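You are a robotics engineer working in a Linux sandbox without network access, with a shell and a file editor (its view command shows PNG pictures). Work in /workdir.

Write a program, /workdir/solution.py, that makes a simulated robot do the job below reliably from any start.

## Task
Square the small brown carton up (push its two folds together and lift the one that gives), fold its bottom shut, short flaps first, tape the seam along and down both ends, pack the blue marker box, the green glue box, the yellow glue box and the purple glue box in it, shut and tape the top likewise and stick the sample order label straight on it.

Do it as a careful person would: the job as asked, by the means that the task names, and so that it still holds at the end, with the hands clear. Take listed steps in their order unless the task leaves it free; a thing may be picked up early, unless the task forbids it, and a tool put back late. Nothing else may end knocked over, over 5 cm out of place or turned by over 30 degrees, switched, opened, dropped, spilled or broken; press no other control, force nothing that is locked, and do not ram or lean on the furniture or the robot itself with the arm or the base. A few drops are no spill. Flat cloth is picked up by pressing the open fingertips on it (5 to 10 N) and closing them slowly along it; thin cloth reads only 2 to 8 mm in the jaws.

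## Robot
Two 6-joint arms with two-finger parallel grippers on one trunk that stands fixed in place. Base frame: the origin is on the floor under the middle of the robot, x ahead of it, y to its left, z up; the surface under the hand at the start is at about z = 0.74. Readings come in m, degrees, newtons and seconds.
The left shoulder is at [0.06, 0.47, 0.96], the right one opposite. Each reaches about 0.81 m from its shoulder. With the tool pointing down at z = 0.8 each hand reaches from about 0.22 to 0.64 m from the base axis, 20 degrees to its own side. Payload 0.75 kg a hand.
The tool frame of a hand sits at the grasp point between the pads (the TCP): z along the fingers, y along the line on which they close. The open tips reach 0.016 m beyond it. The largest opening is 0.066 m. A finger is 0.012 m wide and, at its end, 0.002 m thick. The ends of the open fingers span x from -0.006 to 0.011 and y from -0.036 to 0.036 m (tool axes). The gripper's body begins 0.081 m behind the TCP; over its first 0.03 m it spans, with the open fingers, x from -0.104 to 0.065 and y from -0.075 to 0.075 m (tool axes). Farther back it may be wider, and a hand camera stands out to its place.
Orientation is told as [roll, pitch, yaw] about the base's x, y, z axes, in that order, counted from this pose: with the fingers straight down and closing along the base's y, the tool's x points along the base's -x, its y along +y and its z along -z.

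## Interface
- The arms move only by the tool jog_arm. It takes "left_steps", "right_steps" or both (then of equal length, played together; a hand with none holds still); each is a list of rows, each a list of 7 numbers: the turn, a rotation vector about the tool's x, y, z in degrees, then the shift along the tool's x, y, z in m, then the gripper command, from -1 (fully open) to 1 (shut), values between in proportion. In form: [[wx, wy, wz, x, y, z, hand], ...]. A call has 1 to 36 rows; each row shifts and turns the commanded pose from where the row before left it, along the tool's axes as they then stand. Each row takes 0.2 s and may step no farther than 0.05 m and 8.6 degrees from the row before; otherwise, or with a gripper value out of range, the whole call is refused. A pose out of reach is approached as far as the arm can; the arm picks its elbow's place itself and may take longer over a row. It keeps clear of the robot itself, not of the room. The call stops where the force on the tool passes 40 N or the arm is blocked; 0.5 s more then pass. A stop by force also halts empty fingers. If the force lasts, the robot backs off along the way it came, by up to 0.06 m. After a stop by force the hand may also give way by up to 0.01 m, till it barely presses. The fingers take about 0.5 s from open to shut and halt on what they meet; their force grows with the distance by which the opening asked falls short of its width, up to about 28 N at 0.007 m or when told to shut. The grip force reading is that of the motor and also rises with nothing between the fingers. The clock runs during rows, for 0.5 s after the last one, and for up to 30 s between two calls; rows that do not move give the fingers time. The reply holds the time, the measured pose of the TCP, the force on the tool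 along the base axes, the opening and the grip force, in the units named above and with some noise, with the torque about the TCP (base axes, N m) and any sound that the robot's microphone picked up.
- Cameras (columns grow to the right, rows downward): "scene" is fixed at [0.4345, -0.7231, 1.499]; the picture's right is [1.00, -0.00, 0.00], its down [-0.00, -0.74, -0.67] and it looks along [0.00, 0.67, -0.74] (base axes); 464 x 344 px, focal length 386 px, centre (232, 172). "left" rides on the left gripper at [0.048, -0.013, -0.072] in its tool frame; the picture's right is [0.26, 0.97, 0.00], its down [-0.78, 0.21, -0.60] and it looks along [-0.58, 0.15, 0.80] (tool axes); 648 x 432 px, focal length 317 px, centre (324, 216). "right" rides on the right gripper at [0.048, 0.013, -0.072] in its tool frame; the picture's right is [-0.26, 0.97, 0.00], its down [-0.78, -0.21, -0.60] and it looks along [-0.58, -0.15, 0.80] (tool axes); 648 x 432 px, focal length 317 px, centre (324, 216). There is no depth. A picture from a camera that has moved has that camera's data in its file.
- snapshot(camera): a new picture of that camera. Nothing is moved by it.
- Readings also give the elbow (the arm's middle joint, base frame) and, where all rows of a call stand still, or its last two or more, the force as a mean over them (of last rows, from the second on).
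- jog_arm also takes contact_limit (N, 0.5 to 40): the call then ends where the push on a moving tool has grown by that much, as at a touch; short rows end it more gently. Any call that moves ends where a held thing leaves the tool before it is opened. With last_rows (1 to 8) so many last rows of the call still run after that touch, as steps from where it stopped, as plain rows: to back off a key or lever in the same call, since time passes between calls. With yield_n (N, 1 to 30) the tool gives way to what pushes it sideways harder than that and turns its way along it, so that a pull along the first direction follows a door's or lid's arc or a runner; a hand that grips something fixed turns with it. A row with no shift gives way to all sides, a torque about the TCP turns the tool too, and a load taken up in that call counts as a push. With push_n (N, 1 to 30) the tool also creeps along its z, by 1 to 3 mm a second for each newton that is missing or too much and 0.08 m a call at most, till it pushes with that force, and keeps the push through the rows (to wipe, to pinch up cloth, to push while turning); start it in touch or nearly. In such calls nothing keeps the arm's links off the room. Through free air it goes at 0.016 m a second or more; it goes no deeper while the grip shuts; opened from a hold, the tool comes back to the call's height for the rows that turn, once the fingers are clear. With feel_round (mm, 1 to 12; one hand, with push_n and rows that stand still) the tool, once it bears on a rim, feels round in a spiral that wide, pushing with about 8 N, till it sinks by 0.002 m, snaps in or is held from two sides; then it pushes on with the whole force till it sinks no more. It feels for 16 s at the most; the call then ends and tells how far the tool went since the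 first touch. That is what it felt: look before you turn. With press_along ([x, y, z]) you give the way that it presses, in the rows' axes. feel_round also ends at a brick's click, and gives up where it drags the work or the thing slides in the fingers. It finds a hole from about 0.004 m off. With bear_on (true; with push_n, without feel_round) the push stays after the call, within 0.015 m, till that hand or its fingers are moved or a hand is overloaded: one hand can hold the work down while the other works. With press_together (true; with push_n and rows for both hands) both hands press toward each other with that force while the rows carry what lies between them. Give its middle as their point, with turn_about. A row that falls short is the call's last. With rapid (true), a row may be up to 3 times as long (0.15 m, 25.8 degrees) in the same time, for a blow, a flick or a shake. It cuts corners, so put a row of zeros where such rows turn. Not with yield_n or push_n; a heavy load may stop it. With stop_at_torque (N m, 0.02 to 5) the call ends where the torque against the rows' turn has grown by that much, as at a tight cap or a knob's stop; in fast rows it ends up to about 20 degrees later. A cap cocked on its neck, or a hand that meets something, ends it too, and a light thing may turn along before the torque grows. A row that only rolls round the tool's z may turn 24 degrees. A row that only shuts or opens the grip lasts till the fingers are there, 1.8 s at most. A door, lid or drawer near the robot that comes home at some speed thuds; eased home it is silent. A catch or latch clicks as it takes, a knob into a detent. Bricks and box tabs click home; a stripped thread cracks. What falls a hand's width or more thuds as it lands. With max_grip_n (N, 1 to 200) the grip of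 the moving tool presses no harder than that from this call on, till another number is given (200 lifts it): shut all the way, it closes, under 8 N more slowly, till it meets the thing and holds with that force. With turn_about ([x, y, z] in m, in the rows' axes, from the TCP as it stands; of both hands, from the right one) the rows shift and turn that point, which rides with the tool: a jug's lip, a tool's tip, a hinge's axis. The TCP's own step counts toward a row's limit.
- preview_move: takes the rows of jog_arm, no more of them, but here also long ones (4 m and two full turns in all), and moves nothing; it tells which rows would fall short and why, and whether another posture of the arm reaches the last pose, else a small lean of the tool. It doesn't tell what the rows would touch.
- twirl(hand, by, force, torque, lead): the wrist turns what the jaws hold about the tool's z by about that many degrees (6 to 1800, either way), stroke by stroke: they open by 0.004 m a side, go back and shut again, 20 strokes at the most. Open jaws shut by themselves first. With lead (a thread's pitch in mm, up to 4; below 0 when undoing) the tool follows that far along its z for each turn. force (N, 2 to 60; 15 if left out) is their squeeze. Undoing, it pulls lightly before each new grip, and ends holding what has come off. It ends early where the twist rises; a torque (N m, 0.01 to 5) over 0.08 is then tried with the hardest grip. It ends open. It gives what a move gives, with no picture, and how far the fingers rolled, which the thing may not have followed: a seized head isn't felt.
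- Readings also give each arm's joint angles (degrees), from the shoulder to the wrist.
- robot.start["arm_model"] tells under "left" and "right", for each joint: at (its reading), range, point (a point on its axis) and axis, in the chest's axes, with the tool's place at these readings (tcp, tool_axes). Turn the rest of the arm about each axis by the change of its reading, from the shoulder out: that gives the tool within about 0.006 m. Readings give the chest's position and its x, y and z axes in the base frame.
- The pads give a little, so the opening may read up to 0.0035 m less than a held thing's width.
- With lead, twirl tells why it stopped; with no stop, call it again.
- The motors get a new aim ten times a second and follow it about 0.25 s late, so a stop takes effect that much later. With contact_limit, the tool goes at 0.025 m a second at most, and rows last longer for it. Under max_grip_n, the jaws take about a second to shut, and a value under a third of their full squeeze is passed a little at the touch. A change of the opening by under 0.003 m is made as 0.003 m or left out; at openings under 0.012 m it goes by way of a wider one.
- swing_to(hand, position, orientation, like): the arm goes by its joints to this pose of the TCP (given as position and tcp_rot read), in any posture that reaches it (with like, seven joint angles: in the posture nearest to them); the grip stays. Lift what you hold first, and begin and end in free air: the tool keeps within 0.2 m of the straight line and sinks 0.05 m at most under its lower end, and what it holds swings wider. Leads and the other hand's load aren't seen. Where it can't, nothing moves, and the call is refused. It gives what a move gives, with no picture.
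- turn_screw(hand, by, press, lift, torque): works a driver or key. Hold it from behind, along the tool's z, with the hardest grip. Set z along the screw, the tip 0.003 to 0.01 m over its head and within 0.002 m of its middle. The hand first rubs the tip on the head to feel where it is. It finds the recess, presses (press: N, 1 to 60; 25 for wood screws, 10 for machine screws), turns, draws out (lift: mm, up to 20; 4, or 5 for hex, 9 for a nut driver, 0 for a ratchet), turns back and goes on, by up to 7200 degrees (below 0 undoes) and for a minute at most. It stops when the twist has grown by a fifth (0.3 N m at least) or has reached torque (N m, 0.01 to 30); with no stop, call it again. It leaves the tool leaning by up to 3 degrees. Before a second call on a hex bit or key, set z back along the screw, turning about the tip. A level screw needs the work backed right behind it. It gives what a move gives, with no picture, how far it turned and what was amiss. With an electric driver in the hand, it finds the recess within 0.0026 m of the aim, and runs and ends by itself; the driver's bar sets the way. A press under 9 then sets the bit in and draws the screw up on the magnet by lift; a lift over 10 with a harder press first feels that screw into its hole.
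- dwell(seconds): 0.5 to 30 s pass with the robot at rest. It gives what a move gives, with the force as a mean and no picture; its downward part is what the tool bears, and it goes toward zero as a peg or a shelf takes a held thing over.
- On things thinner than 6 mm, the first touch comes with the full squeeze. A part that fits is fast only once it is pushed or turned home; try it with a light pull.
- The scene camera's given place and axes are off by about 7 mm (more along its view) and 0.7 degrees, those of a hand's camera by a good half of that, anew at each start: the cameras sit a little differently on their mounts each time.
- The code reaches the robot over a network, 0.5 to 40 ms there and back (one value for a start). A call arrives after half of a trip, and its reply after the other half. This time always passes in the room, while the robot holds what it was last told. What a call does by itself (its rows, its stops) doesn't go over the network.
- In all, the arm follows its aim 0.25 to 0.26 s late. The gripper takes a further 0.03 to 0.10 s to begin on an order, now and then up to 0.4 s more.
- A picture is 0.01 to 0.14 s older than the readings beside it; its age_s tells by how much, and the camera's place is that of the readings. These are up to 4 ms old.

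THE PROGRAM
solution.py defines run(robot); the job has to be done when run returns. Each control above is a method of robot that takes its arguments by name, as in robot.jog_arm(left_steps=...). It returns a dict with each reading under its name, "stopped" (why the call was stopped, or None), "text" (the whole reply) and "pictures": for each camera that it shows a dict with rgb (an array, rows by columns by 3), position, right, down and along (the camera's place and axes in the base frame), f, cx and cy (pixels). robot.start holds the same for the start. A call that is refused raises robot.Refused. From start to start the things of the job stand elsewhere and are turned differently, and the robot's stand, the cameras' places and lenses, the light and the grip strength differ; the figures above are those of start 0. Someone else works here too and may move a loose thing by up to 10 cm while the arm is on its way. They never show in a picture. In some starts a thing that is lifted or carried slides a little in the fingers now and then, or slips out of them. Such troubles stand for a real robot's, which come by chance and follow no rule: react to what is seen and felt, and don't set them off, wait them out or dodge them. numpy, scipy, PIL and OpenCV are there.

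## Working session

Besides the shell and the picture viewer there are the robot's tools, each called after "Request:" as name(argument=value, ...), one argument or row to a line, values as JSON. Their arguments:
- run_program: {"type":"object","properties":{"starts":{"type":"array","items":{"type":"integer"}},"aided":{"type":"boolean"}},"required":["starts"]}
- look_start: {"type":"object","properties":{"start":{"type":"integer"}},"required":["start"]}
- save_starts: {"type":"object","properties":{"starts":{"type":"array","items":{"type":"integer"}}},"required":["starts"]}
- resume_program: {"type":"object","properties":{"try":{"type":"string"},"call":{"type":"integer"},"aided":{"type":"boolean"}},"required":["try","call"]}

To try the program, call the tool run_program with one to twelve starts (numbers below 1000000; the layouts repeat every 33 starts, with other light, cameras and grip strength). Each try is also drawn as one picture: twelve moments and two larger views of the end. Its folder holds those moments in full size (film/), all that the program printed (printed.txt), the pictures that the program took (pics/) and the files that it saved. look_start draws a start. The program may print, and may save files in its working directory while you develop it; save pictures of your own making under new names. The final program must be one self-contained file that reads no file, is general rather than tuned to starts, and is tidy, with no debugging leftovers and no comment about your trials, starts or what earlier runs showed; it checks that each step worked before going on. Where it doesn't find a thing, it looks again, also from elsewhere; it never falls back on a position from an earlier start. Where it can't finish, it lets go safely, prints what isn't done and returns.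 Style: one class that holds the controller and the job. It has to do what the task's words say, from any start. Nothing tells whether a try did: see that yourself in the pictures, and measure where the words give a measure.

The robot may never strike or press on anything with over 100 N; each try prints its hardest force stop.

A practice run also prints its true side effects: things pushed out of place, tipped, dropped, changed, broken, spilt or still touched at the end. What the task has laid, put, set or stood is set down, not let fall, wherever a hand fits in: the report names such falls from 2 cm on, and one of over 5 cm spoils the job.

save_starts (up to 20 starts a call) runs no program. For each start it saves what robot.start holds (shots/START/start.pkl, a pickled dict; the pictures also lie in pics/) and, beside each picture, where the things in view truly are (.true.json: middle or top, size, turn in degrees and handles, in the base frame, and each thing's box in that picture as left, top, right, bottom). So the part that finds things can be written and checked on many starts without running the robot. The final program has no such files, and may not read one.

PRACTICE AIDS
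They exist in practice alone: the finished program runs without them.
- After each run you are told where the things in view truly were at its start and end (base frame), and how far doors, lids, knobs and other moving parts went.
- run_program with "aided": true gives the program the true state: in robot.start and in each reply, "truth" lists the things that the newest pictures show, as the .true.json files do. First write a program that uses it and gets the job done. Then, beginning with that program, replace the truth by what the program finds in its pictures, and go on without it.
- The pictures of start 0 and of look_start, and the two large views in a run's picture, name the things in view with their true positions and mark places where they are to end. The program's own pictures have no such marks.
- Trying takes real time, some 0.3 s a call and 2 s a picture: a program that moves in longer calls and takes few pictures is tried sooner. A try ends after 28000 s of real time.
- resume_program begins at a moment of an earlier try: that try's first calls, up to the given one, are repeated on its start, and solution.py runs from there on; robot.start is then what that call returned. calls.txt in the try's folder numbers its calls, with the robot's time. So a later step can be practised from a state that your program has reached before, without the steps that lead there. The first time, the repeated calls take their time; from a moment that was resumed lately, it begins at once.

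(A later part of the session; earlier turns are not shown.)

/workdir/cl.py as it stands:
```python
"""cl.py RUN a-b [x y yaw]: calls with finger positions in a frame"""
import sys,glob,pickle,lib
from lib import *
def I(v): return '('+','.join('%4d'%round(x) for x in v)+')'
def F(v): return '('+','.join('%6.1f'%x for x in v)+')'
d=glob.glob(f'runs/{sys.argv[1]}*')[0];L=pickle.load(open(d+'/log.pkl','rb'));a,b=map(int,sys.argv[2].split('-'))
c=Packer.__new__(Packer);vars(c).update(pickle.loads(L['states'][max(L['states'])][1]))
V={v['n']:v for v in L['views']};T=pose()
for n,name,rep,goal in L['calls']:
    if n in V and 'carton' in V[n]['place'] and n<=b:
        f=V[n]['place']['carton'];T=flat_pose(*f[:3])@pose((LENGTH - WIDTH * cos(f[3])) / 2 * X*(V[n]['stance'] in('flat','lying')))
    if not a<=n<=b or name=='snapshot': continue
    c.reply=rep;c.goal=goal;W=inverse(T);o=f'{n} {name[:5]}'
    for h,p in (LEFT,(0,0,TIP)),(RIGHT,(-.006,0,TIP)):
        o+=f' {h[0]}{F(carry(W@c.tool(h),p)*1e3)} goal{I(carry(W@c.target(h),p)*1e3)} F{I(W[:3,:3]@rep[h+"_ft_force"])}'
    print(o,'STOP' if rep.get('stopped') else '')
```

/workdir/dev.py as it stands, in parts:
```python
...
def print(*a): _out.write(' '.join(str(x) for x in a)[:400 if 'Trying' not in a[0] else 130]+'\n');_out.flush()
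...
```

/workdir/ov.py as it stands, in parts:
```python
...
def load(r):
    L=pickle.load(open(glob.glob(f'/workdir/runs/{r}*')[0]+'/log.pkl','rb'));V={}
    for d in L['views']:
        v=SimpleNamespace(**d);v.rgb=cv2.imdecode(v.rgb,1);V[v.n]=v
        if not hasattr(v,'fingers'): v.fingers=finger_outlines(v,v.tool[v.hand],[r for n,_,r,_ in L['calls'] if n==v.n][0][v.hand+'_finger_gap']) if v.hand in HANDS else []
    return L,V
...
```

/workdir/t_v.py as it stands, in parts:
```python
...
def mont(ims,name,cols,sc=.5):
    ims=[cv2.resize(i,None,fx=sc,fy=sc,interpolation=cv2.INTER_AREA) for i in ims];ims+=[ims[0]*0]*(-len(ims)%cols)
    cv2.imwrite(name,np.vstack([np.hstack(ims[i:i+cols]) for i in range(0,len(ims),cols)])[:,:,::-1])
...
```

Request:
run_program(
  starts=[320,321,322,323,324,325,326],
  aided=true,
)

```text
start 320: the program ran to its end; ended at 1081 s after 597 calls; force stops 0; side effects: none; picture: runs/131_start320/film.png
truly, at the start (base frame, m): small brown carton middle [0.472, -0.032, 0.742], turned -102.0 degrees; blue marker box middle [0.491, 0.222, 0.76], turned 139.0 degrees; small brown carton inside top [0.429, -0.023, 0.828], turned -102.0 degrees; green glue box middle [0.488, 0.455, 0.761], turned 14.0 degrees; yellow glue box middle [0.315, 0.192, 0.754], turned -123.0 degrees; purple glue box middle [0.353, 0.383, 0.754], turned 86.0 degrees; sample order label middle [0.617, -0.342, 0.815], turned -103.0 degrees; small brown carton front bottom flap middle [0.381, -0.012, 0.742], turned to 0.0 degrees (shut 90.0, open 0.0); small brown carton left bottom flap middle [0.392, 0.021, 0.749], turned to 0.0 degrees (shut 90.0, open 0.0); small brown carton back bottom flap middle [0.344, -0.178,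 0.752], turned to 0.0 degrees (shut 90.0, open 0.0); small brown carton left wall middle [0.48, 0.002, 0.749], turned to 2.0 degrees (shut 90.0, open 0.0); small brown carton back wall middle [0.436, -0.198, 0.752], turned to 178.0 degrees (shut 90.0, open 0.0); small brown carton left top flap middle [0.568, -0.017, 0.749], turned to 0.0 degrees (shut 90.0, open 0.0); small brown carton front top flap middle [0.564, -0.052, 0.742], turned to 0.0 degrees (shut 90.0, open 0.0); small brown carton back top flap middle [0.528, -0.218, 0.752], turned to 0.0 degrees (shut 90.0, open 0.0)
truly, at the end (base frame, m): small brown carton middle [0.358, -0.138, 0.792], turned 159.0 degrees; sample order label middle [0.37, -0.093, 0.845], turned -110.0 degrees; blue tape gun middle [0.441, -0.51, 0.769], turned 0.0 degrees; small brown carton front top flap middle [0.373, -0.097, 0.843], turned to 90.4 degrees (shut 90.0, open 0.0)
truly, parts that move: small brown carton front bottom flap turns from 90 (shut) to 0 (open) degrees: 0 at the start, -1.1 to 90.6 on the way, 90.2 at the end; small brown carton left bottom flap turns from 90 (shut) to 0 (open) degrees: 0 at the start, 0 to 172 on the way, 89.9 at the end; small brown carton back bottom flap turns from 90 (shut) to 0 (open) degrees: 0 at the start, 0 to 90.6 on the way, 90.2 at the end; small brown carton left wall turns from 90 (shut) to 0 (open) degrees: 2 at the start, 2 to 134.1 on the way, 87.8 at the end; small brown carton back wall turns from 90 (shut) to 0 (open) degrees: 178 at the start, 45.9 to 178 on the way, 92.2 at the end; small brown carton left top flap turns from 90 (shut) to 0 (open) degrees: 0 at the start, -41.6 to 172 on the way, 103.6 at the end; small brown carton front top flap turns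 from 90 (shut) to 0 (open) degrees: 0 at the start, -36.3 to 90.6 on the way, 90.4 at the end; small brown carton back top flap turns from 90 (shut) to 0 (open) degrees: 0 at the start, -45.9 to 90.6 on the way, 90.5 at the end

start 321: the program ran to its end; ended at 1137 s after 602 calls; force stops 0; side effects: none; picture: runs/131_start321/film.png
truly, at the start (base frame, m): blue marker box middle [0.407, 0.415, 0.76], turned 31.0 degrees; small brown carton inside top [0.315, -0.017, 0.828], turned -78.0 degrees; green glue box middle [0.604, 0.195, 0.761], turned -88.0 degrees; yellow glue box middle [0.338, 0.205, 0.754], turned -96.0 degrees; purple glue box middle [0.241, 0.26, 0.754], turned -118.0 degrees; sample order label middle [0.505, -0.338, 0.815], turned -79.0 degrees; small brown carton left bottom flap middle [0.263, 0.008, 0.749], turned to 0.0 degrees (shut 90.0, open 0.0); small brown carton front bottom flap middle [0.267, -0.027, 0.742], turned to 0.0 degrees (shut 90.0, open 0.0); small brown carton left wall middle [0.351, 0.027, 0.749], turned to 2.0 degrees (shut 90.0, open 0.0); small brown carton back bottom flap middle [0.301, -0.193, 0.752], turned to 0.0 degrees (shut 90.0, open 0.0); small brown carton back wall middle [0.393, -0.174, 0.752], turned to 178.0 degrees (shut 90.0, open 0.0); small brown carton left top flap middle [0.439, 0.045, 0.749], turned to 0.0 degrees (shut 90.0, open 0.0); small brown carton front top flap middle [0.45, 0.012, 0.742], turned to 0.0 degrees (shut 90.0, open 0.0); small brown carton back top flap middle [0.485, -0.155, 0.752], turned to 0.0 degrees (shut 90.0, open 0.0)
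truly, at the end (base frame, m): small brown carton middle [0.36, -0.137, 0.792], turned 160.0 degrees; sample order label middle [0.372, -0.093, 0.845], turned -109.0 degrees; blue tape gun middle [0.406, -0.522, 0.769], turned 25.0 degrees; label feeder middle [0.53, -0.333, 0.777], turned -79.0 degrees; small brown carton front top flap middle [0.375, -0.096, 0.843], turned to 90.5 degrees (shut 90.0, open 0.0)
truly, parts that move: small brown carton left bottom flap turns from 90 (shut) to 0 (open) degrees: 0 at the start, -0.8 to 172 on the way, 89.9 at the end; small brown carton front bottom flap turns from 90 (shut) to 0 (open) degrees: 0 at the start, -1.4 to 90.6 on the way, 90.2 at the end; small brown carton left wall turns from 90 (shut) to 0 (open) degrees: 2 at the start, 2 to 133 on the way, 87.9 at the end; small brown carton back bottom flap turns from 90 (shut) to 0 (open) degrees: 0 at the start, 0 to 90.6 on the way, 90.2 at the end; small brown carton back wall turns from 90 (shut) to 0 (open) degrees: 178 at the start, 47 to 178 on the way, 92.1 at the end; small brown carton left top flap turns from 90 (shut) to 0 (open) degrees: 0 at the start, -39.1 to 172 on the way, 103.8 at the end; small brown carton front top flap turns from 90 (shut) to 0 (open) degrees: 0 at the start, -39.8 to 90.6 on the way, 90.5 at the end; small brown carton back top flap turns from 90 (shut) to 0 (open) degrees: 0 at the start, -41.4 to 90.6 on the way, 90.5 at the end

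start 322: the program ran to its end; ended at 1292 s after 681 calls; force stops 2, the hardest at 47 N; side effects: none; picture: runs/131_start322/film.png
truly, at the start (base frame, m): small brown carton middle [0.326, -0.019, 0.742], turned -84.0 degrees; blue marker box middle [0.556, 0.132, 0.76], turned -2.0 degrees; small brown carton inside top [0.282, -0.024, 0.828], turned -84.0 degrees; green glue box middle [0.567, 0.332, 0.761], turned -139.0 degrees; yellow glue box middle [0.416, 0.232, 0.754], turned -90.0 degrees; purple glue box middle [0.374, 0.362, 0.754], turned -50.0 degrees; sample order label middle [0.542, -0.381, 0.815], turned -114.0 degrees; small brown carton left wall middle [0.323, 0.016, 0.749], turned to 2.0 degrees (shut 90.0, open 0.0); small brown carton back wall middle [0.344, -0.188, 0.752], turned to 178.0 degrees (shut 90.0, open 0.0); small brown carton front top flap middle [0.42, -0.009, 0.742], turned to 0.0 degrees (shut 90.0, open 0.0); small brown carton left top flap middle [0.412, 0.025, 0.749], turned to 0.0 degrees (shut 90.0, open 0.0); small brown carton front bottom flap middle [0.233, -0.029, 0.742], turned to 0.0 degrees (shut 90.0, open 0.0); small brown carton left bottom flap middle [0.233, 0.006, 0.749], turned to 0.0 degrees (shut 90.0, open 0.0); small brown carton back top flap middle [0.438, -0.178, 0.752], turned to 0.0 degrees (shut 90.0, open 0.0); small brown carton back bottom flap middle [0.251, -0.198, 0.752], turned to 0.0 degrees (shut 90.0, open 0.0)
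truly, at the end (base frame, m): small brown carton middle [0.348, -0.142, 0.792], turned 159.0 degrees; sample order label middle [0.362, -0.099, 0.845], turned -111.0 degrees; label feeder middle [0.566, -0.391, 0.777], turned -114.0 degrees; small brown carton front top flap middle [0.364, -0.102, 0.843], turned to 90.7 degrees (shut 90.0, open 0.0); blue tape gun middle [0.456, -0.578, 0.769], turned 7.0 degrees; small brown carton left top flap middle [0.451, -0.091, 0.829], turned to 103.6 degrees (shut 90.0, open 0.0)
truly, parts that move: small brown carton left wall turns from 90 (shut) to 0 (open) degrees: 2 at the start, 2 to 134.5 on the way, 88.3 at the end; small brown carton back wall turns from 90 (shut) to 0 (open) degrees: 178 at the start, 45.5 to 178 on the way, 91.7 at the end; small brown carton front top flap turns from 90 (shut) to 0 (open) degrees: 0 at the start, -38.2 to 90.7 on the way, 90.7 at the end; small brown carton left top flap turns from 90 (shut) to 0 (open) degrees: 0 at the start, -40.3 to 172 on the way, 103.6 at the end; small brown carton front bottom flap turns from 90 (shut) to 0 (open) degrees: 0 at the start, 0 to 90.8 on the way, 90.2 at the end; small brown carton left bottom flap turns from 90 (shut) to 0 (open) degrees: 0 at the start, 0 to 172 on the way, 89.9 at the end; small brown carton back top flap turns from 90 (shut) to 0 (open) degrees: 0 at the start, -41.5 to 90.7 on the way, 90.6 at the end; small brown carton back bottom flap turns from 90 (shut) to 0 (open) degrees: 0 at the start, 0 to 90.7 on the way, 90.2 at the end

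start 323: the program ran to its end; ended at 1107 s after 587 calls; force stops 0; side effects: none; picture: runs/131_start323/film.png
truly, at the start (base frame, m): blue marker box middle [0.68, 0.209, 0.76], turned -24.0 degrees; small brown carton inside top [0.433, -0.054, 0.828], turned -84.0 degrees; green glue box middle [0.718, 0.331, 0.761], turned 36.0 degrees; yellow glue box middle [0.544, 0.165, 0.754], turned -94.0 degrees; purple glue box middle [0.562, 0.355, 0.754], turned -4.0 degrees; sample order label middle [0.636, -0.388, 0.815], turned -79.0 degrees; small brown carton left bottom flap middle [0.385, -0.024, 0.749], turned to 0.0 degrees (shut 90.0, open 0.0); small brown carton front bottom flap middle [0.385, -0.059, 0.742], turned to 0.0 degrees (shut 90.0, open 0.0); small brown carton back bottom flap middle [0.402, -0.228, 0.752], turned to 0.0 degrees (shut 90.0, open 0.0); small brown carton left wall middle [0.474, -0.015, 0.749], turned to 2.0 degrees (shut 90.0, open 0.0); small brown carton right bottom flap middle [0.41, -0.263, 0.745], turned to -0.0 degrees (shut 90.0, open 0.0); small brown carton back wall middle [0.496, -0.218, 0.752], turned to 178.0 degrees (shut 90.0, open 0.0); small brown carton right wall middle [0.499, -0.254, 0.745], turned to 2.0 degrees (shut 90.0, open 0.0); small brown carton left top flap middle [0.564, -0.005, 0.749], turned to 0.0 degrees (shut 90.0, open 0.0); small brown carton front top flap middle [0.571, -0.04, 0.742], turned to 0.0 degrees (shut 90.0, open 0.0)
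truly, at the end (base frame, m): small brown carton middle [0.355, -0.137, 0.792], turned 160.0 degrees; sample order label middle [0.368, -0.095, 0.845], turned -110.0 degrees; small brown carton front top flap middle [0.369, -0.097, 0.843], turned to 90.7 degrees (shut 90.0, open 0.0); blue tape gun middle [0.535, -0.535, 0.769], turned 2.0 degrees
truly, parts that move: small brown carton left bottom flap turns from 90 (shut) to 0 (open) degrees: 0 at the start, 0 to 172 on the way, 89.9 at the end; small brown carton front bottom flap turns from 90 (shut) to 0 (open) degrees: 0 at the start, 0 to 90.9 on the way, 90.2 at the end; small brown carton back bottom flap turns from 90 (shut) to 0 (open) degrees: 0 at the start, 0 to 90.9 on the way, 90.2 at the end; small brown carton left wall turns from 90 (shut) to 0 (open) degrees: 2 at the start, 2 to 135 on the way, 89 at the end; small brown carton right bottom flap turns from 90 (shut) to 0 (open) degrees: -0 at the start, -0 to 172 on the way, 89.8 at the end; small brown carton back wall turns from 90 (shut) to 0 (open) degrees: 178 at the start, 45 to 178 on the way, 91 at the end; small brown carton right wall turns from 90 (shut) to 0 (open) degrees: 2 at the start, 2 to 135 on the way, 89 at the end; small brown carton left top flap turns from 90 (shut) to 0 (open) degrees: 0 at the start, -40.1 to 172 on the way, 103.9 at the end

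start 324: the program ran to its end; ended at 1029 s after 571 calls; force stops 0; side effects: none; picture: runs/131_start324/film.png
truly, at the start (base frame, m): blue marker box middle [0.435, 0.393, 0.76], turned -24.0 degrees; small brown carton inside top [0.401, -0.037, 0.828], turned -115.0 degrees; green glue box middle [0.545, 0.193, 0.761], turned 57.0 degrees; yellow glue box middle [0.437, 0.17, 0.754], turned 111.0 degrees; purple glue box middle [0.268, 0.224, 0.754], turned -177.0 degrees; sample order label middle [0.488, -0.4, 0.815], turned -92.0 degrees; small brown carton back bottom flap middle [0.284, -0.17, 0.752], turned to 0.0 degrees (shut 90.0, open 0.0); small brown carton back wall middle [0.369, -0.21, 0.752], turned to 178.0 degrees (shut 90.0, open 0.0); small brown carton front bottom flap middle [0.356, -0.016, 0.742], turned to 0.0 degrees (shut 90.0, open 0.0); small brown carton back top flap middle [0.454, -0.249, 0.752], turned to 0.0 degrees (shut 90.0, open 0.0); small brown carton left bottom flap middle [0.374, 0.014, 0.749], turned to 0.0 degrees (shut 90.0, open 0.0); small brown carton left wall middle [0.456, -0.024, 0.749], turned to 2.0 degrees (shut 90.0, open 0.0); small brown carton front top flap middle [0.526, -0.095, 0.742], turned to 0.0 degrees (shut 90.0, open 0.0); small brown carton left top flap middle [0.537, -0.062, 0.749], turned to 0.0 degrees (shut 90.0, open 0.0); label feeder middle [0.514, -0.401, 0.777], turned -92.0 degrees
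truly, at the end (base frame, m): small brown carton middle [0.355, -0.131, 0.792], turned 160.0 degrees; sample order label middle [0.366, -0.087, 0.845], turned -109.0 degrees; label feeder middle [0.514, -0.401, 0.777], turned -92.0 degrees; blue tape gun middle [0.41, -0.582, 0.769], turned 19.0 degrees; small brown carton front top flap middle [0.37, -0.09, 0.843], turned to 90.6 degrees (shut 90.0, open 0.0)
truly, parts that move: small brown carton back bottom flap turns from 90 (shut) to 0 (open) degrees: 0 at the start, -1 to 90.6 on the way, 90.3 at the end; small brown carton back wall turns from 90 (shut) to 0 (open) degrees: 178 at the start, 46.2 to 178 on the way, 92.2 at the end; small brown carton front bottom flap turns from 90 (shut) to 0 (open) degrees: 0 at the start, -1.5 to 90.7 on the way, 90.2 at the end; small brown carton back top flap turns from 90 (shut) to 0 (open) degrees: 0 at the start, -44.7 to 90.6 on the way, 90.5 at the end; small brown carton left bottom flap turns from 90 (shut) to 0 (open) degrees: 0 at the start, -0.2 to 172 on the way, 89.9 at the end; small brown carton left wall turns from 90 (shut) to 0 (open) degrees: 2 at the start, 2 to 133.8 on the way, 87.8 at the end; small brown carton front top flap turns from 90 (shut) to 0 (open) degrees: 0 at the start, -37.7 to 90.6 on the way, 90.6 at the end; small brown carton left top flap turns from 90 (shut) to 0 (open) degrees: 0 at the start, -40.7 to 172 on the way, 103.5 at the end

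start 325: the program ran to its end; ended at 1033 s after 541 calls; force stops 0; side effects: none; picture: runs/131_start325/film.png
truly, at the start (base frame, m): small brown carton middle [0.355, 0.025, 0.742], turned -85.0 degrees; blue marker box middle [0.601, 0.271, 0.76], turned 49.0 degrees; small brown carton inside top [0.31, 0.022, 0.828], turned -85.0 degrees; green glue box middle [0.583, 0.125, 0.761], turned -91.0 degrees; yellow glue box middle [0.412, 0.271, 0.754], turned 19.0 degrees; purple glue box middle [0.479, 0.426, 0.754], turned -122.0 degrees; sample order label middle [0.373, -0.329, 0.815], turned -104.0 degrees; small brown carton back wall middle [0.368, -0.144, 0.752], turned to 178.0 degrees (shut 90.0, open 0.0); small brown carton left wall middle [0.352, 0.06, 0.749], turned to 2.0 degrees (shut 90.0, open 0.0); small brown carton back bottom flap middle [0.275, -0.151, 0.752], turned to 0.0 degrees (shut 90.0, open 0.0); small brown carton front bottom flap middle [0.261, 0.018, 0.742], turned to 0.0 degrees (shut 90.0, open 0.0); small brown carton left bottom flap middle [0.262, 0.053, 0.749], turned to 0.0 degrees (shut 90.0, open 0.0); small brown carton back top flap middle [0.462, -0.137, 0.752], turned to 0.0 degrees (shut 90.0, open 0.0); small brown carton front top flap middle [0.448, 0.033, 0.742], turned to 0.0 degrees (shut 90.0, open 0.0); small brown carton left top flap middle [0.442, 0.068, 0.749], turned to 0.0 degrees (shut 90.0, open 0.0); small brown carton right bottom flap middle [0.281, -0.186, 0.745], turned to -0.0 degrees (shut 90.0, open 0.0)
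truly, at the end (base frame, m): small brown carton middle [0.356, -0.14, 0.792], turned 158.0 degrees; sample order label middle [0.371, -0.097, 0.845], turned -112.0 degrees; label feeder middle [0.399, -0.335, 0.777], turned -104.0 degrees; blue tape gun middle [0.417, -0.535, 0.769], turned 8.0 degrees; small brown carton front top flap middle [0.372, -0.1, 0.843], turned to 90.6 degrees (shut 90.0, open 0.0); small brown carton left top flap middle [0.459, -0.089, 0.829], turned to 103.7 degrees (shut 90.0, open 0.0)
truly, parts that move: small brown carton back wall turns from 90 (shut) to 0 (open) degrees: 178 at the start, 47.5 to 178 on the way, 92.1 at the end; small brown carton left wall turns from 90 (shut) to 0 (open) degrees: 2 at the start, 2 to 132.5 on the way, 87.9 at the end; small brown carton back bottom flap turns from 90 (shut) to 0 (open) degrees: 0 at the start, 0 to 90.6 on the way, 90.2 at the end; small brown carton front bottom flap turns from 90 (shut) to 0 (open) degrees: 0 at the start, -0.7 to 90.7 on the way, 90.2 at the end; small brown carton left bottom flap turns from 90 (shut) to 0 (open) degrees: 0 at the start, -0.2 to 172 on the way, 89.9 at the end; small brown carton back top flap turns from 90 (shut) to 0 (open) degrees: 0 at the start, -43.4 to 90.6 on the way, 90.5 at the end; small brown carton front top flap turns from 90 (shut) to 0 (open) degrees: 0 at the start, -37.8 to 90.6 on the way, 90.6 at the end; small brown carton left top flap turns from 90 (shut) to 0 (open) degrees: 0 at the start, -40.6 to 172 on the way, 103.7 at the end

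start 326: the program ran to its end; ended at 1060 s after 563 calls; force stops 0; side effects: none; picture: runs/131_start326/film.png
truly, at the start (base frame, m): blue marker box middle [0.45, 0.273, 0.76], turned -3.0 degrees; small brown carton inside top [0.287, 0.068, 0.828], turned -96.0 degrees; green glue box middle [0.478, 0.408, 0.761], turned -78.0 degrees; yellow glue box middle [0.25, 0.265, 0.754], turned -106.0 degrees; purple glue box middle [0.356, 0.404, 0.754], turned 13.0 degrees; sample order label middle [0.505, -0.288, 0.815], turned -80.0 degrees; small brown carton back wall middle [0.315, -0.106, 0.752], turned to 178.0 degrees (shut 90.0, open 0.0); small brown carton back top flap middle [0.408, -0.115, 0.752], turned to 0.0 degrees (shut 90.0, open 0.0); small brown carton left wall middle [0.335, 0.098, 0.749], turned to 2.0 degrees (shut 90.0, open 0.0); small brown carton front top flap middle [0.425, 0.054, 0.742], turned to 0.0 degrees (shut 90.0, open 0.0); small brown carton left top flap middle [0.425, 0.089, 0.749], turned to 0.0 degrees (shut 90.0, open 0.0); small brown carton back bottom flap middle [0.221, -0.096, 0.752], turned to 0.0 degrees (shut 90.0, open 0.0); small brown carton left bottom flap middle [0.246, 0.108, 0.749], turned to 0.0 degrees (shut 90.0, open 0.0); leaflet middle [0.691, 0.072, 0.873], turned -89.0 degrees; label feeder middle [0.53, -0.284, 0.777], turned -80.0 degrees
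truly, at the end (base frame, m): small brown carton middle [0.356, -0.139, 0.792], turned 159.0 degrees; sample order label middle [0.372, -0.095, 0.845], turned -111.0 degrees; blue tape gun middle [0.484, -0.429, 0.769], turned -2.0 degrees; label feeder middle [0.53, -0.284, 0.777], turned -80.0 degrees; small brown carton front top flap middle [0.372, -0.099, 0.843], turned to 90.6 degrees (shut 90.0, open 0.0)
truly, parts that move: small brown carton back wall turns from 90 (shut) to 0 (open) degrees: 178 at the start, 47.2 to 178 on the way, 92.2 at the end; small brown carton back top flap turns from 90 (shut) to 0 (open) degrees: 0 at the start, -40.6 to 90.6 on the way, 90.5 at the end; small brown carton left wall turns from 90 (shut) to 0 (open) degrees: 2 at the start, 2 to 132.8 on the way, 87.8 at the end; small brown carton front top flap turns from 90 (shut) to 0 (open) degrees: 0 at the start, -40.8 to 90.6 on the way, 90.6 at the end; small brown carton left top flap turns from 90 (shut) to 0 (open) degrees: 0 at the start, -39.8 to 172 on the way, 103.9 at the end; small brown carton back bottom flap turns from 90 (shut) to 0 (open) degrees: 0 at the start, 0 to 90.6 on the way, 90.2 at the end; small brown carton left bottom flap turns from 90 (shut) to 0 (open) degrees: 0 at the start, 0 to 172 on the way, 89.9 at the end; small brown carton right top flap turns from 90 (shut) to 0 (open) degrees: -0 at the start, -40.2 to 172 on the way, 103.8 at the end
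```

```bash
cd /workdir; for d in runs/131_*; do echo "--- $d $(tail -2 $d/out.txt | tr '\n' ' ')"; grep -E "Trying|STOP|SHORT|Not done|Error|tight" $d/out.txt | cut -c1-150; done
```

```text
--- runs/131_start320 The carton is packed, taped and labelled. time 1080.9 calls 597 
Trying to make room: the yellow is not where it was
--- runs/131_start321 The carton is packed, taped and labelled. time 1137.2 calls 602 
Trying to tape the top: the tape does not take on the near end
--- runs/131_start322 The carton is packed, taped and labelled. time 1292.3 calls 681 
STOP 330 stopped in row 8 (left hand): the force on the tool changed by as much as was asked; the commanded pose now li
Trying to pack the purple box: stopped in row 8 (left hand): the force on the tool changed by as much as was asked; the commanded 
Trying to pack the purple box: the arms cannot get at it
STOP 371 stopped in row 8 (left hand): the force on the tool passed its limit at 47 N (the readings are from after the 
Trying to pack the purple box: stopped in row 8 (left hand): the force on the tool passed its limit at 47 N (the readings are from
STOP 390 stopped in row 9 (left hand): the force on the tool changed by as much as was asked; the commanded pose now li
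Trying to pack the purple box: stopped in row 9 (left hand): the force on the tool changed by as much as was asked; the commanded 
STOP 410 stopped in row 10 (left hand): the force on the tool passed its limit at 43 N (the readings are from after the
Trying to pack the purple box: stopped in row 10 (left hand): the force on the tool passed its limit at 43 N (the readings are fro
Trying to pack the purple box: the arms cannot get at it
--- runs/131_start323 The carton is packed, taped and labelled. time 1107.0 calls 587 
STOP 329 stopped in row 4 (left hand): the held thing left the tool; the commanded pose is now the measured one
Trying to pack the purple box: stopped in row 4 (left hand): the held thing left the tool; the commanded pose is now the measured 
--- runs/131_start324 The carton is packed, taped and labelled. time 1028.6 calls 571 
  tight right 7
--- runs/131_start325 The carton is packed, taped and labelled. time 1032.9 calls 541 
--- runs/131_start326 The carton is packed, taped and labelled. time 1059.9 calls 563 
```

```bash
cd /workdir && awk '/== 10/,/== 12/' runs/131_start322/out.txt | cut -c1-200; awk '/== 16/,/== 18/' runs/131_start321/out.txt | cut -c1-200
```

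```text
== 10 pack the yellow box n291 t534
  do pick [0, 0, 0] [0]
  conf 294 yellow (-3,7,1) 91 0
  conf 299 yellow (0,0,0) 128 0
  inspect 303 (-1,0,1,0,-1,0) 0.99 129 
  do lower [0, 0] [0]
  inspect 306 (0,0,1,0,0,0) 0.94 93 
  conf 307 carton (1,0,-1) 81 3
  inside y=4,16 y(0,44,24,1,1)
  do shove [0, 0] [0]
  inside y=4,30 y(-1,59,24,0,0)
[323] end B(337,-57,792) y153 t90 BB90 BT-21 FB90 FT-19 LT-20 LW88 RB92 RT-18 
== 11 pack the purple box n323 t589
  do carry_off [-15, 10, 0, 0.025] [0]
  conf 325 purple (-4,2,0) 94 0
  conf 329 purple (2,1,0) 151 1
STOP 330 stopped in row 8 (left hand): the force on the tool changed by as much as was asked; the commanded pose now li
Trying to pack the purple box: stopped in row 8 (left hand): the force on the tool changed by as much as was asked; the commanded 
  see 341 purple  (298,483,0) moved(-1,1,-1) err(1,5,0) 0.90 80
  do tow ['purple', 0, 0, 0.0, 0.0, -30] [0]
  conf 344 purple (0,1,1) 90 31
  see 352 purple  (297,480,-2) moved(-1,-4,28) err(1,4,0) 0.98 57
Trying to pack the purple box: the arms cannot get at it
  see 362 purple  (297,480,-1) moved(0,0,1) err(1,4,1) 0.92 102
  do carry_off [-15, 10, 0, 0.025] [0]
  conf 366 purple (-2,0,0) 92 0
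  conf 370 purple (2,0,0) 151 2
STOP 371 stopped in row 8 (left hand): the force on the tool passed its limit at 47 N (the readings are from after the 
Trying to pack the purple box: stopped in row 8 (left hand): the force on the tool passed its limit at 47 N (the readings are from
  see 382 purple  (296,479,-1) moved(-1,0,0) err(1,3,1) 0.93 100
  do carry_off [195, 10, 0, 0.025] [0]
  conf 387 purple (0,0,0) 86 0
  conf 389 purple (0,0,0) 147 1
STOP 390 stopped in row 9 (left hand): the force on the tool changed by as much as was asked; the commanded pose now li
Trying to pack the purple box: stopped in row 9 (left hand): the force on the tool changed by as much as was asked; the commanded 
  see 402 purple  (297,480,-1) moved(1,0,0) err(1,4,1) 0.95 100
  do carry_off [195, 10, 0, 0.025] [0]
  conf 407 purple (0,0,0) 84 0
  conf 409 purple (0,0,0) 147 1
STOP 410 stopped in row 10 (left hand): the force on the tool passed its limit at 43 N (the readings are from after the
Trying to pack the purple box: stopped in row 10 (left hand): the force on the tool passed its limit at 43 N (the readings are fro
  see 422 purple  (298,479,-2) moved(1,0,0) err(2,3,0) 0.92 100
  do tow ['purple', 0, 0, 0.0, 0.0, -30] [0]
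  conf 425 purple (0,2,0) 87 39
  see 433 purple  (294,469,-9) moved(-4,-10,23) err(1,4,0) 0.98 52
Trying to pack the purple box: the arms cannot get at it
  see 443 purple  (294,468,-8) moved(0,-1,1) err(1,3,1) 0.92 101
  do carry_off [0, 10, -12, 0.025] [0]
  conf 447 purple (0,0,0) 106 0
  conf 451 purple (0,0,0) 145 2
  inspect 455 (-5,0,6,0,-1,0) 0.89 129 
  do put [0.38, 0.48, 0] [0]
  do pick [180, 22, -10] [0]
  conf 461 purple (1,0,0) 73 0
  conf 463 purple (2,0,0) 110 0
  inspect 467 (-7,0,6,0,-1,0) 0.96 93 
  do lower [6, 0] [0]
  inspect 470 (0,0,0,0,1,0) 0.99 90 
  conf 471 carton (0,1,-1) 74 8
  inside p=46,-84 y(-1,59,22,0,0) p(45,-27,21,-88,0)
[480] end B(337,-58,792) y153 t90 BB90 BT-21 FB90 FT-19 LT-20 LW88 RB90 RT-18 
== 12 pack the green box n480 t904
== 16 tape the top n434 t807
  do action [50, 0] [0]
  conf 437 gun (0,1,0) 220 69
  conf 441 gun (0,2,0) 188 102
  do show_gun [20] [0]
  inspect 451 (4,0,-4,0,-2,0) 0.85 174 true roller(2,3,7) centre(2,1,-1)
  do stroke [20] [0, 0]
  conf 455 carton (-1,0,0) 111 5
    463 heard: rip
[465] follow 2 R(510,-89,1009) e(-4,5,0) F(11,3,-4) g22| roller(134,-2,-35) model(123,4,-34) B(357,-135,792) y159 t90 BT91 FT91 LT104 RB90 RT104 
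    466 heard: rip
    469 heard: rip
    470 heard: rip, rip
    475 heard: rip, rip, rip, rip
[480] follow 0 R(102,56,930) e(-1,-2,-3) F(-7,3,-1) g22| roller(-139,-9,-23) model(-136,-4,-14) B(357,-135,792) y159 t90 BT91 FT90 LT104 RB90 RT104 
Trying to tape the top: the tape does not take on the near end
    483 heard: rip
    488 heard: snap
  see 491 carton  (388,-57,-19,91,86,100,86,100) moved(0,-1,1) err(0,-2,1) 0.99 189
  do show_gun [20] [0]
  inspect 498 (4,0,8,0,-5,0) 0.83 166 true roller(2,2,8) centre(2,0,-1)
  do stroke [20] [0, 0]
  conf 502 carton (0,0,0) 128 0
    509 heard: rip
[511] follow 2 R(508,-89,1017) e(-5,3,-1) F(11,1,-5) g22| roller(136,-3,-38) model(122,2,-35) B(361,-138,792) y160 t90 BT91 FT90 LT104 RT104 
    512 heard: rip
    513 heard: rip
    515 heard: rip
    516 heard: rip
    521 heard: rip, rip, rip, rip
    525 heard: rip
[526] follow 0 R(95,52,934) e(2,-3,-3) F(-6,2,-2) g22| roller(-135,-6,-24) model(-132,-5,-13) B(361,-138,792) y160 t90 BT91 FT90 LT104 RT104 
    527 heard: rip
    529 heard: snap
  see 533 carton  (388,-57,-19,91,85,100,86,100) moved(0,0,0) err(0,-2,1) 0.99 190
[535] end B(361,-138,792) y160 t90 BT91 FT90 LT104 LW88 RT104 
== 17 put the gun back n535 t1015
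  do action [50, 0.025, 9] [0]
  see 544 gun  (405,-522,26) moved(10,4,0) err(-1,0,1) 0.81 110 0.81 112 upright 5
[546] end B(361,-138,792) y160 t90 
== 18 stick the label on n546 t1035
```

```bash
cd /workdir && awk '/== 1 /,/== 2 /' runs/131_start322/out.txt | cut -c1-200; python3 cl.py 131_start322 326-333 | cut -c1-200; python3 ov.py 131_start322 329:purple,370:purple,389:purple,451:purple; cat ov.py | head -30
```

```text
== 1 make room n39 t45
  do carry_off [0, 10, 0, 0] [0]
  conf 42 purple (-1,1,0) 86 0
  conf 45 purple (-1,1,0) 118 0
  inspect 49 (-3,0,1,0,-1,0) 0.99 136 
  do put [0.3, 0.48, 0] [0]
  do carry_off [0, 10, 0, 0] [0]
  conf 55 yellow (-1,-1,0) 84 0
  conf 59 yellow (0,-2,0) 103 0
  inspect 63 (-7,0,0,0,-4,0) 0.72 88 
  do put [0.42, 0.46, -90] [0]
  do carry_off [0, 10, 0, 0] [0]
  conf 70 blue (1,0,0) 87 0
  conf 75 blue (-1,0,0) 119 0
  inspect 79 (-1,1,-2,0,-1,0) 0.99 110 
  do put [0.3, 0.36, -90] [0]
  do slide [-0.04, 0] [0, 0]
  conf 86 carton (-1,0,0) 105 0
  see 94 carton  (430,-52,-90,2,0,0,0,0) moved(0,-2,0) err(10,6,1) 0.99 360
[96] end B(422,27,742) y-91 t0 
== 2 square the carton up n96 t156
326 jog_a l(-291.0, 373.8,  50.0) goal(-290, 373,  53) F(   1,   1,   2) r( 191.0,-364.7, 393.4) goal( 196,-358, 390) F(   1,   1,   1) 
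327 jog_a l(-288.1, 374.4,  53.8) goal(-290, 373,  53) F(   1,   1,  -5) r( 191.0,-364.7, 393.5) goal( 196,-358, 390) F(   1,   0,   0) 
328 jog_a l(-289.9, 374.0,  54.1) goal(-290, 373,  53) F(   3,   2,  -3) r( 191.0,-364.7, 393.5) goal( 196,-358, 390) F(   1,   1,   0) 
330 jog_a l(-289.0, 374.1,  26.7) goal(-289, 374,  26) F(   0,  -1,   8) r( 191.1,-364.8, 393.6) goal( 191,-365, 393) F(   0,   0,   1) STOP
331 jog_a l(-289.0, 374.0,  26.8) goal(-289, 374,  26) F(  -1,  -1,   9) r( 191.1,-364.8, 393.6) goal( 191,-365, 393) F(   0,   0,   0) 
332 jog_a l(-288.9, 374.2,  26.8) goal(-289, 374,  26) F(  -2,  -2,   8) r( 191.0,-364.7, 393.9) goal( 191,-365, 393) F(   0,   0,   0) 
333 jog_a l(-290.8, 374.0,  61.5) goal(-292, 374,  61) F(   0,   0,  -5) r( 191.0,-364.7, 393.9) goal( 191,-365, 393) F(   0,   0,   0) 
"""ov.py RUN n,n,... [cols scale] : hand views with the outline of the noted shapes; green = on colour edge"""
import sys,glob,pickle,lib
from lib import *
from t_v import mont
def load(r):
    L=pickle.load(open(glob.glob(f'/workdir/runs/{r}*')[0]+'/log.pkl','rb'));V={}
    for d in L['views']:
        v=SimpleNamespace(**d);v.rgb=cv2.imdecode(v.rgb,1);V[v.n]=v
        if not hasattr(v,'fingers'): v.fingers=finger_outlines(v,v.tool[v.hand],[r for n,_,r,_ in L['calls'] if n==v.n][0][v.hand+'_finger_gap']) if v.hand in HANDS else []
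    return L,V
def draw(im,v,sh):
    for col,parts in sh.items():
        px=project(v,np.array(parts));w,nr=outline(px,im.shape[:2]);P=(w@px.reshape(-1,3))[:,:2]
        if not len(P): continue
        i,o=(sample(odds(v,col),(P+k*nr)[None])[0] for k in(-4,4))
        for p,a,b in zip(P,i,o): cv2.circle(im,tuple(np.int32(p*4)),6,(0,255,0) if min(a,-b)>.4 else(255,0,0) if a<-.5 else(255,0,255) if b>.5 else(255,255,0),-1,cv2.LINE_AA,2)
    return im
def shapes(v,names):
    S=[]
    for n in names:
        if n=='held': S+=[posed_shape(h.name,v.tool[k]@h.pose) for k,h in v.held.items() if h]
        else: S.append(carton_shape(v.stance,v.place[n]) if n=='carton' else resting_shape(n,v.place[n]))
    return S
if __name__=='__main__':
    L,V=load(sys.argv[1]);W=[]
    for a in sys.argv[2].split(','):
        n,*names=a.split(':');v=V[int(n)];im=v.rgb.copy()
        for sh in shapes(v,names or['carton']): draw(im,v,sh)
        W.append(im)
    mont(W,'/workdir/v/a.png',int(sys.argv[3]) if len(sys.argv)>3 else 2,float(sys.argv[4]) if len(sys.argv)>4 else 1.)
```

View /workdir/v/a.png

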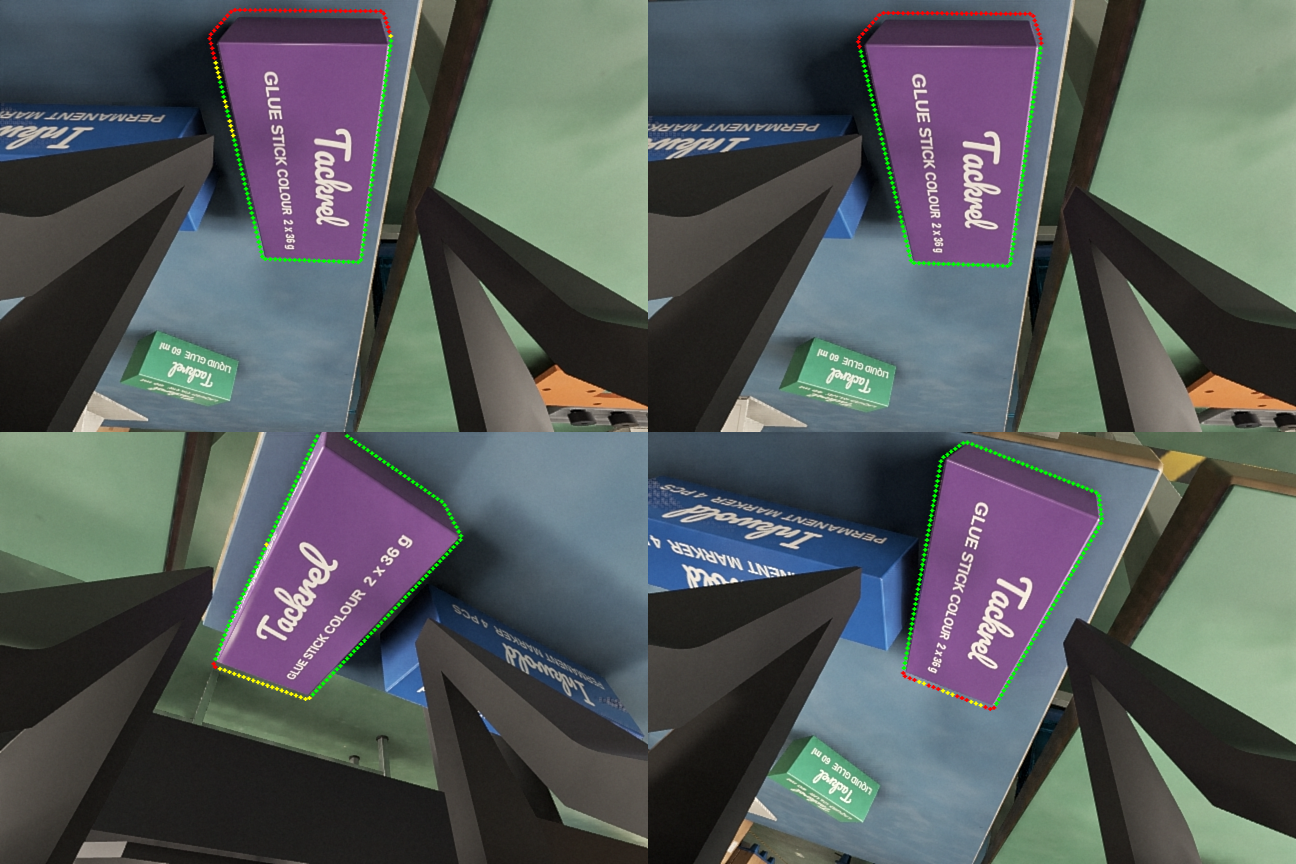

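```bash
cd /workdir && python3 cl.py 131_start321 470-490 | cut -c1-200; python3 ov.py 131_start321 489:label,490:label,531:label,532:label 2>&1 | tail -1; python3 - <<'E'
import pickle,glob,cv2,numpy as np
from ov import *
L,V=load('131_start321');print([n for n in V if n>480])
ns=[n for n in V if 485<n<495 and V[n].hand!='scene'][:2]+[n for n in V if 528<n<536 and V[n].hand!='scene'][:2]
mont([V[n].rgb for n in ns],'/workdir/v/a.png',2,1.)
E
```

```text
470 jog_a l( -59.9,  -3.2, 108.9) goal( -60,   0, 109) F(   5,  -2,  14) r(  26.8,  22.5, 305.0) goal(  30,  23, 304) F(   4,   6,   5) 
471 jog_a l( -59.9,  -3.2, 108.9) goal( -60,   0, 109) F(   5,  -3,  13) r(  25.9,  22.0, 305.1) goal(  30,  23, 304) F(   1,   3,   3) 
472 jog_a l( -74.6,  -1.5, 121.5) goal( -75,   0, 125) F(   4,  -6,  -2) r(  25.8,  21.7, 305.2) goal(  30,  23, 304) F(   1,   3,   3) 
473 jog_a l(  38.9,  64.5, 120.3) goal(  40,  65, 121) F(  -9,   3,   0) r(  25.9,  21.1, 305.1) goal(  30,  23, 304) F(   0,   3,   2) 
474 jog_a l(  39.3,  64.4, 110.1) goal(  40,  65, 103) F(   0,   5,  23) r(  25.8,  20.8, 304.8) goal(  30,  23, 304) F(   0,   3,   3) 
475 jog_a l(  39.4,  64.5, 110.1) goal(  40,  65, 103) F(  -3,   5,  23) r(-215.4,  20.9, 279.5) goal(-213,  23, 281) F(   2,  -3,   3) 
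476 jog_a l(  39.3,  64.4, 110.2) goal(  40,  65, 103) F( -10,   6,  20) r(-290.4,  19.8, 235.5) goal(-285,  23, 239) F(   5,  -6,  -4) 
477 jog_a l(  39.4,  64.4, 110.2) goal(  40,  65, 103) F(  -9,   7,  19) r(-286.7,  23.3, 237.2) goal(-285,  23, 239) F(  -3,   2,  -6) 
478 jog_a l(  39.4,  64.4, 110.2) goal(  40,  65, 103) F(  -9,   7,  19) r(-301.5,  20.5, 192.5) goal(-302,  23, 198) F(   4,  -4,  -2) 
479 jog_a l(  39.7,  64.4, 110.2) goal(  40,  65, 103) F(  -6,   5,  18) r(-297.6,  20.6, 186.5) goal(-298,  23, 190) F(  -8,   0,  -1) 
481 jog_a l(  40.0,  64.2, 110.1) goal(  40,  65, 103) F(  -5,   4,  18) r(-299.3,  20.1, 161.9) goal(-301,  23, 164) F(  -4,  -5,  -1) 
482 jog_a l(  42.7,  63.0, 110.5) goal(  40,  65, 103) F(   1,   2,   8) r(-296.0,  20.5, 161.5) goal(-301,  23, 164) F(  -1,  -3,  -3) 
483 jog_a l(  42.7,  63.0, 110.4) goal(  40,  65, 103) F(   0,   2,   9) r(-301.0,  20.9, 163.2) goal(-301,  23, 164) F(   3,  -3,  -3) 
484 jog_a l(  38.4,  77.7, 126.5) goal(  40,  77, 133) F(   3,  -2,  -2) r(-301.1,  20.9, 163.2) goal(-301,  23, 164) F(   2,  -3,  -4) 
485 jog_a l(  39.3,  77.6, 167.4) goal(  40,  77, 173) F(  -2,   1,  -3) r(-301.2,  21.0, 163.2) goal(-301,  23, 164) F(   2,  -3,  -3) 
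486 jog_a l(  39.6,  77.9, 168.3) goal(  40,  77, 173) F(   0,   0,  -3) r(-316.0,  10.4, 179.5) goal(-317,  12, 184) F(   1,   0,  -7) 
487 jog_a l(  39.7,  77.6, 169.1) goal(  40,  77, 173) F(   1,  -1,  -2) r(-318.3,  11.1, 219.3) goal(-317,  12, 224) F(   0,   0,  -8) 
488 jog_a l(  40.1,  78.1, 169.8) goal(  40,  77, 173) F(   3,  -1,  -3) r(-318.1,  10.7, 258.8) goal(-317,  12, 264) F(   0,   0,  -6) 
489 jog_a l(  40.9,  78.1, 173.3) goal(  40,  77, 173) F(   2,   0,  -2) r( 119.9,-315.7, 387.9) goal( 121,-314, 387) F(   4,   3,  -1) 
490 jog_a l(-113.4, 164.3, 324.8) goal(-114, 166, 325) F(   6,  -3,   2) r( 119.5,-316.2, 387.5) goal( 121,-314, 387) F(   4,   3,  -1) 
KeyError: 489
[491, 492, 497, 498, 502, 533, 534, 544, 545, 548, 549, 552, 562, 563, 579, 582]
```

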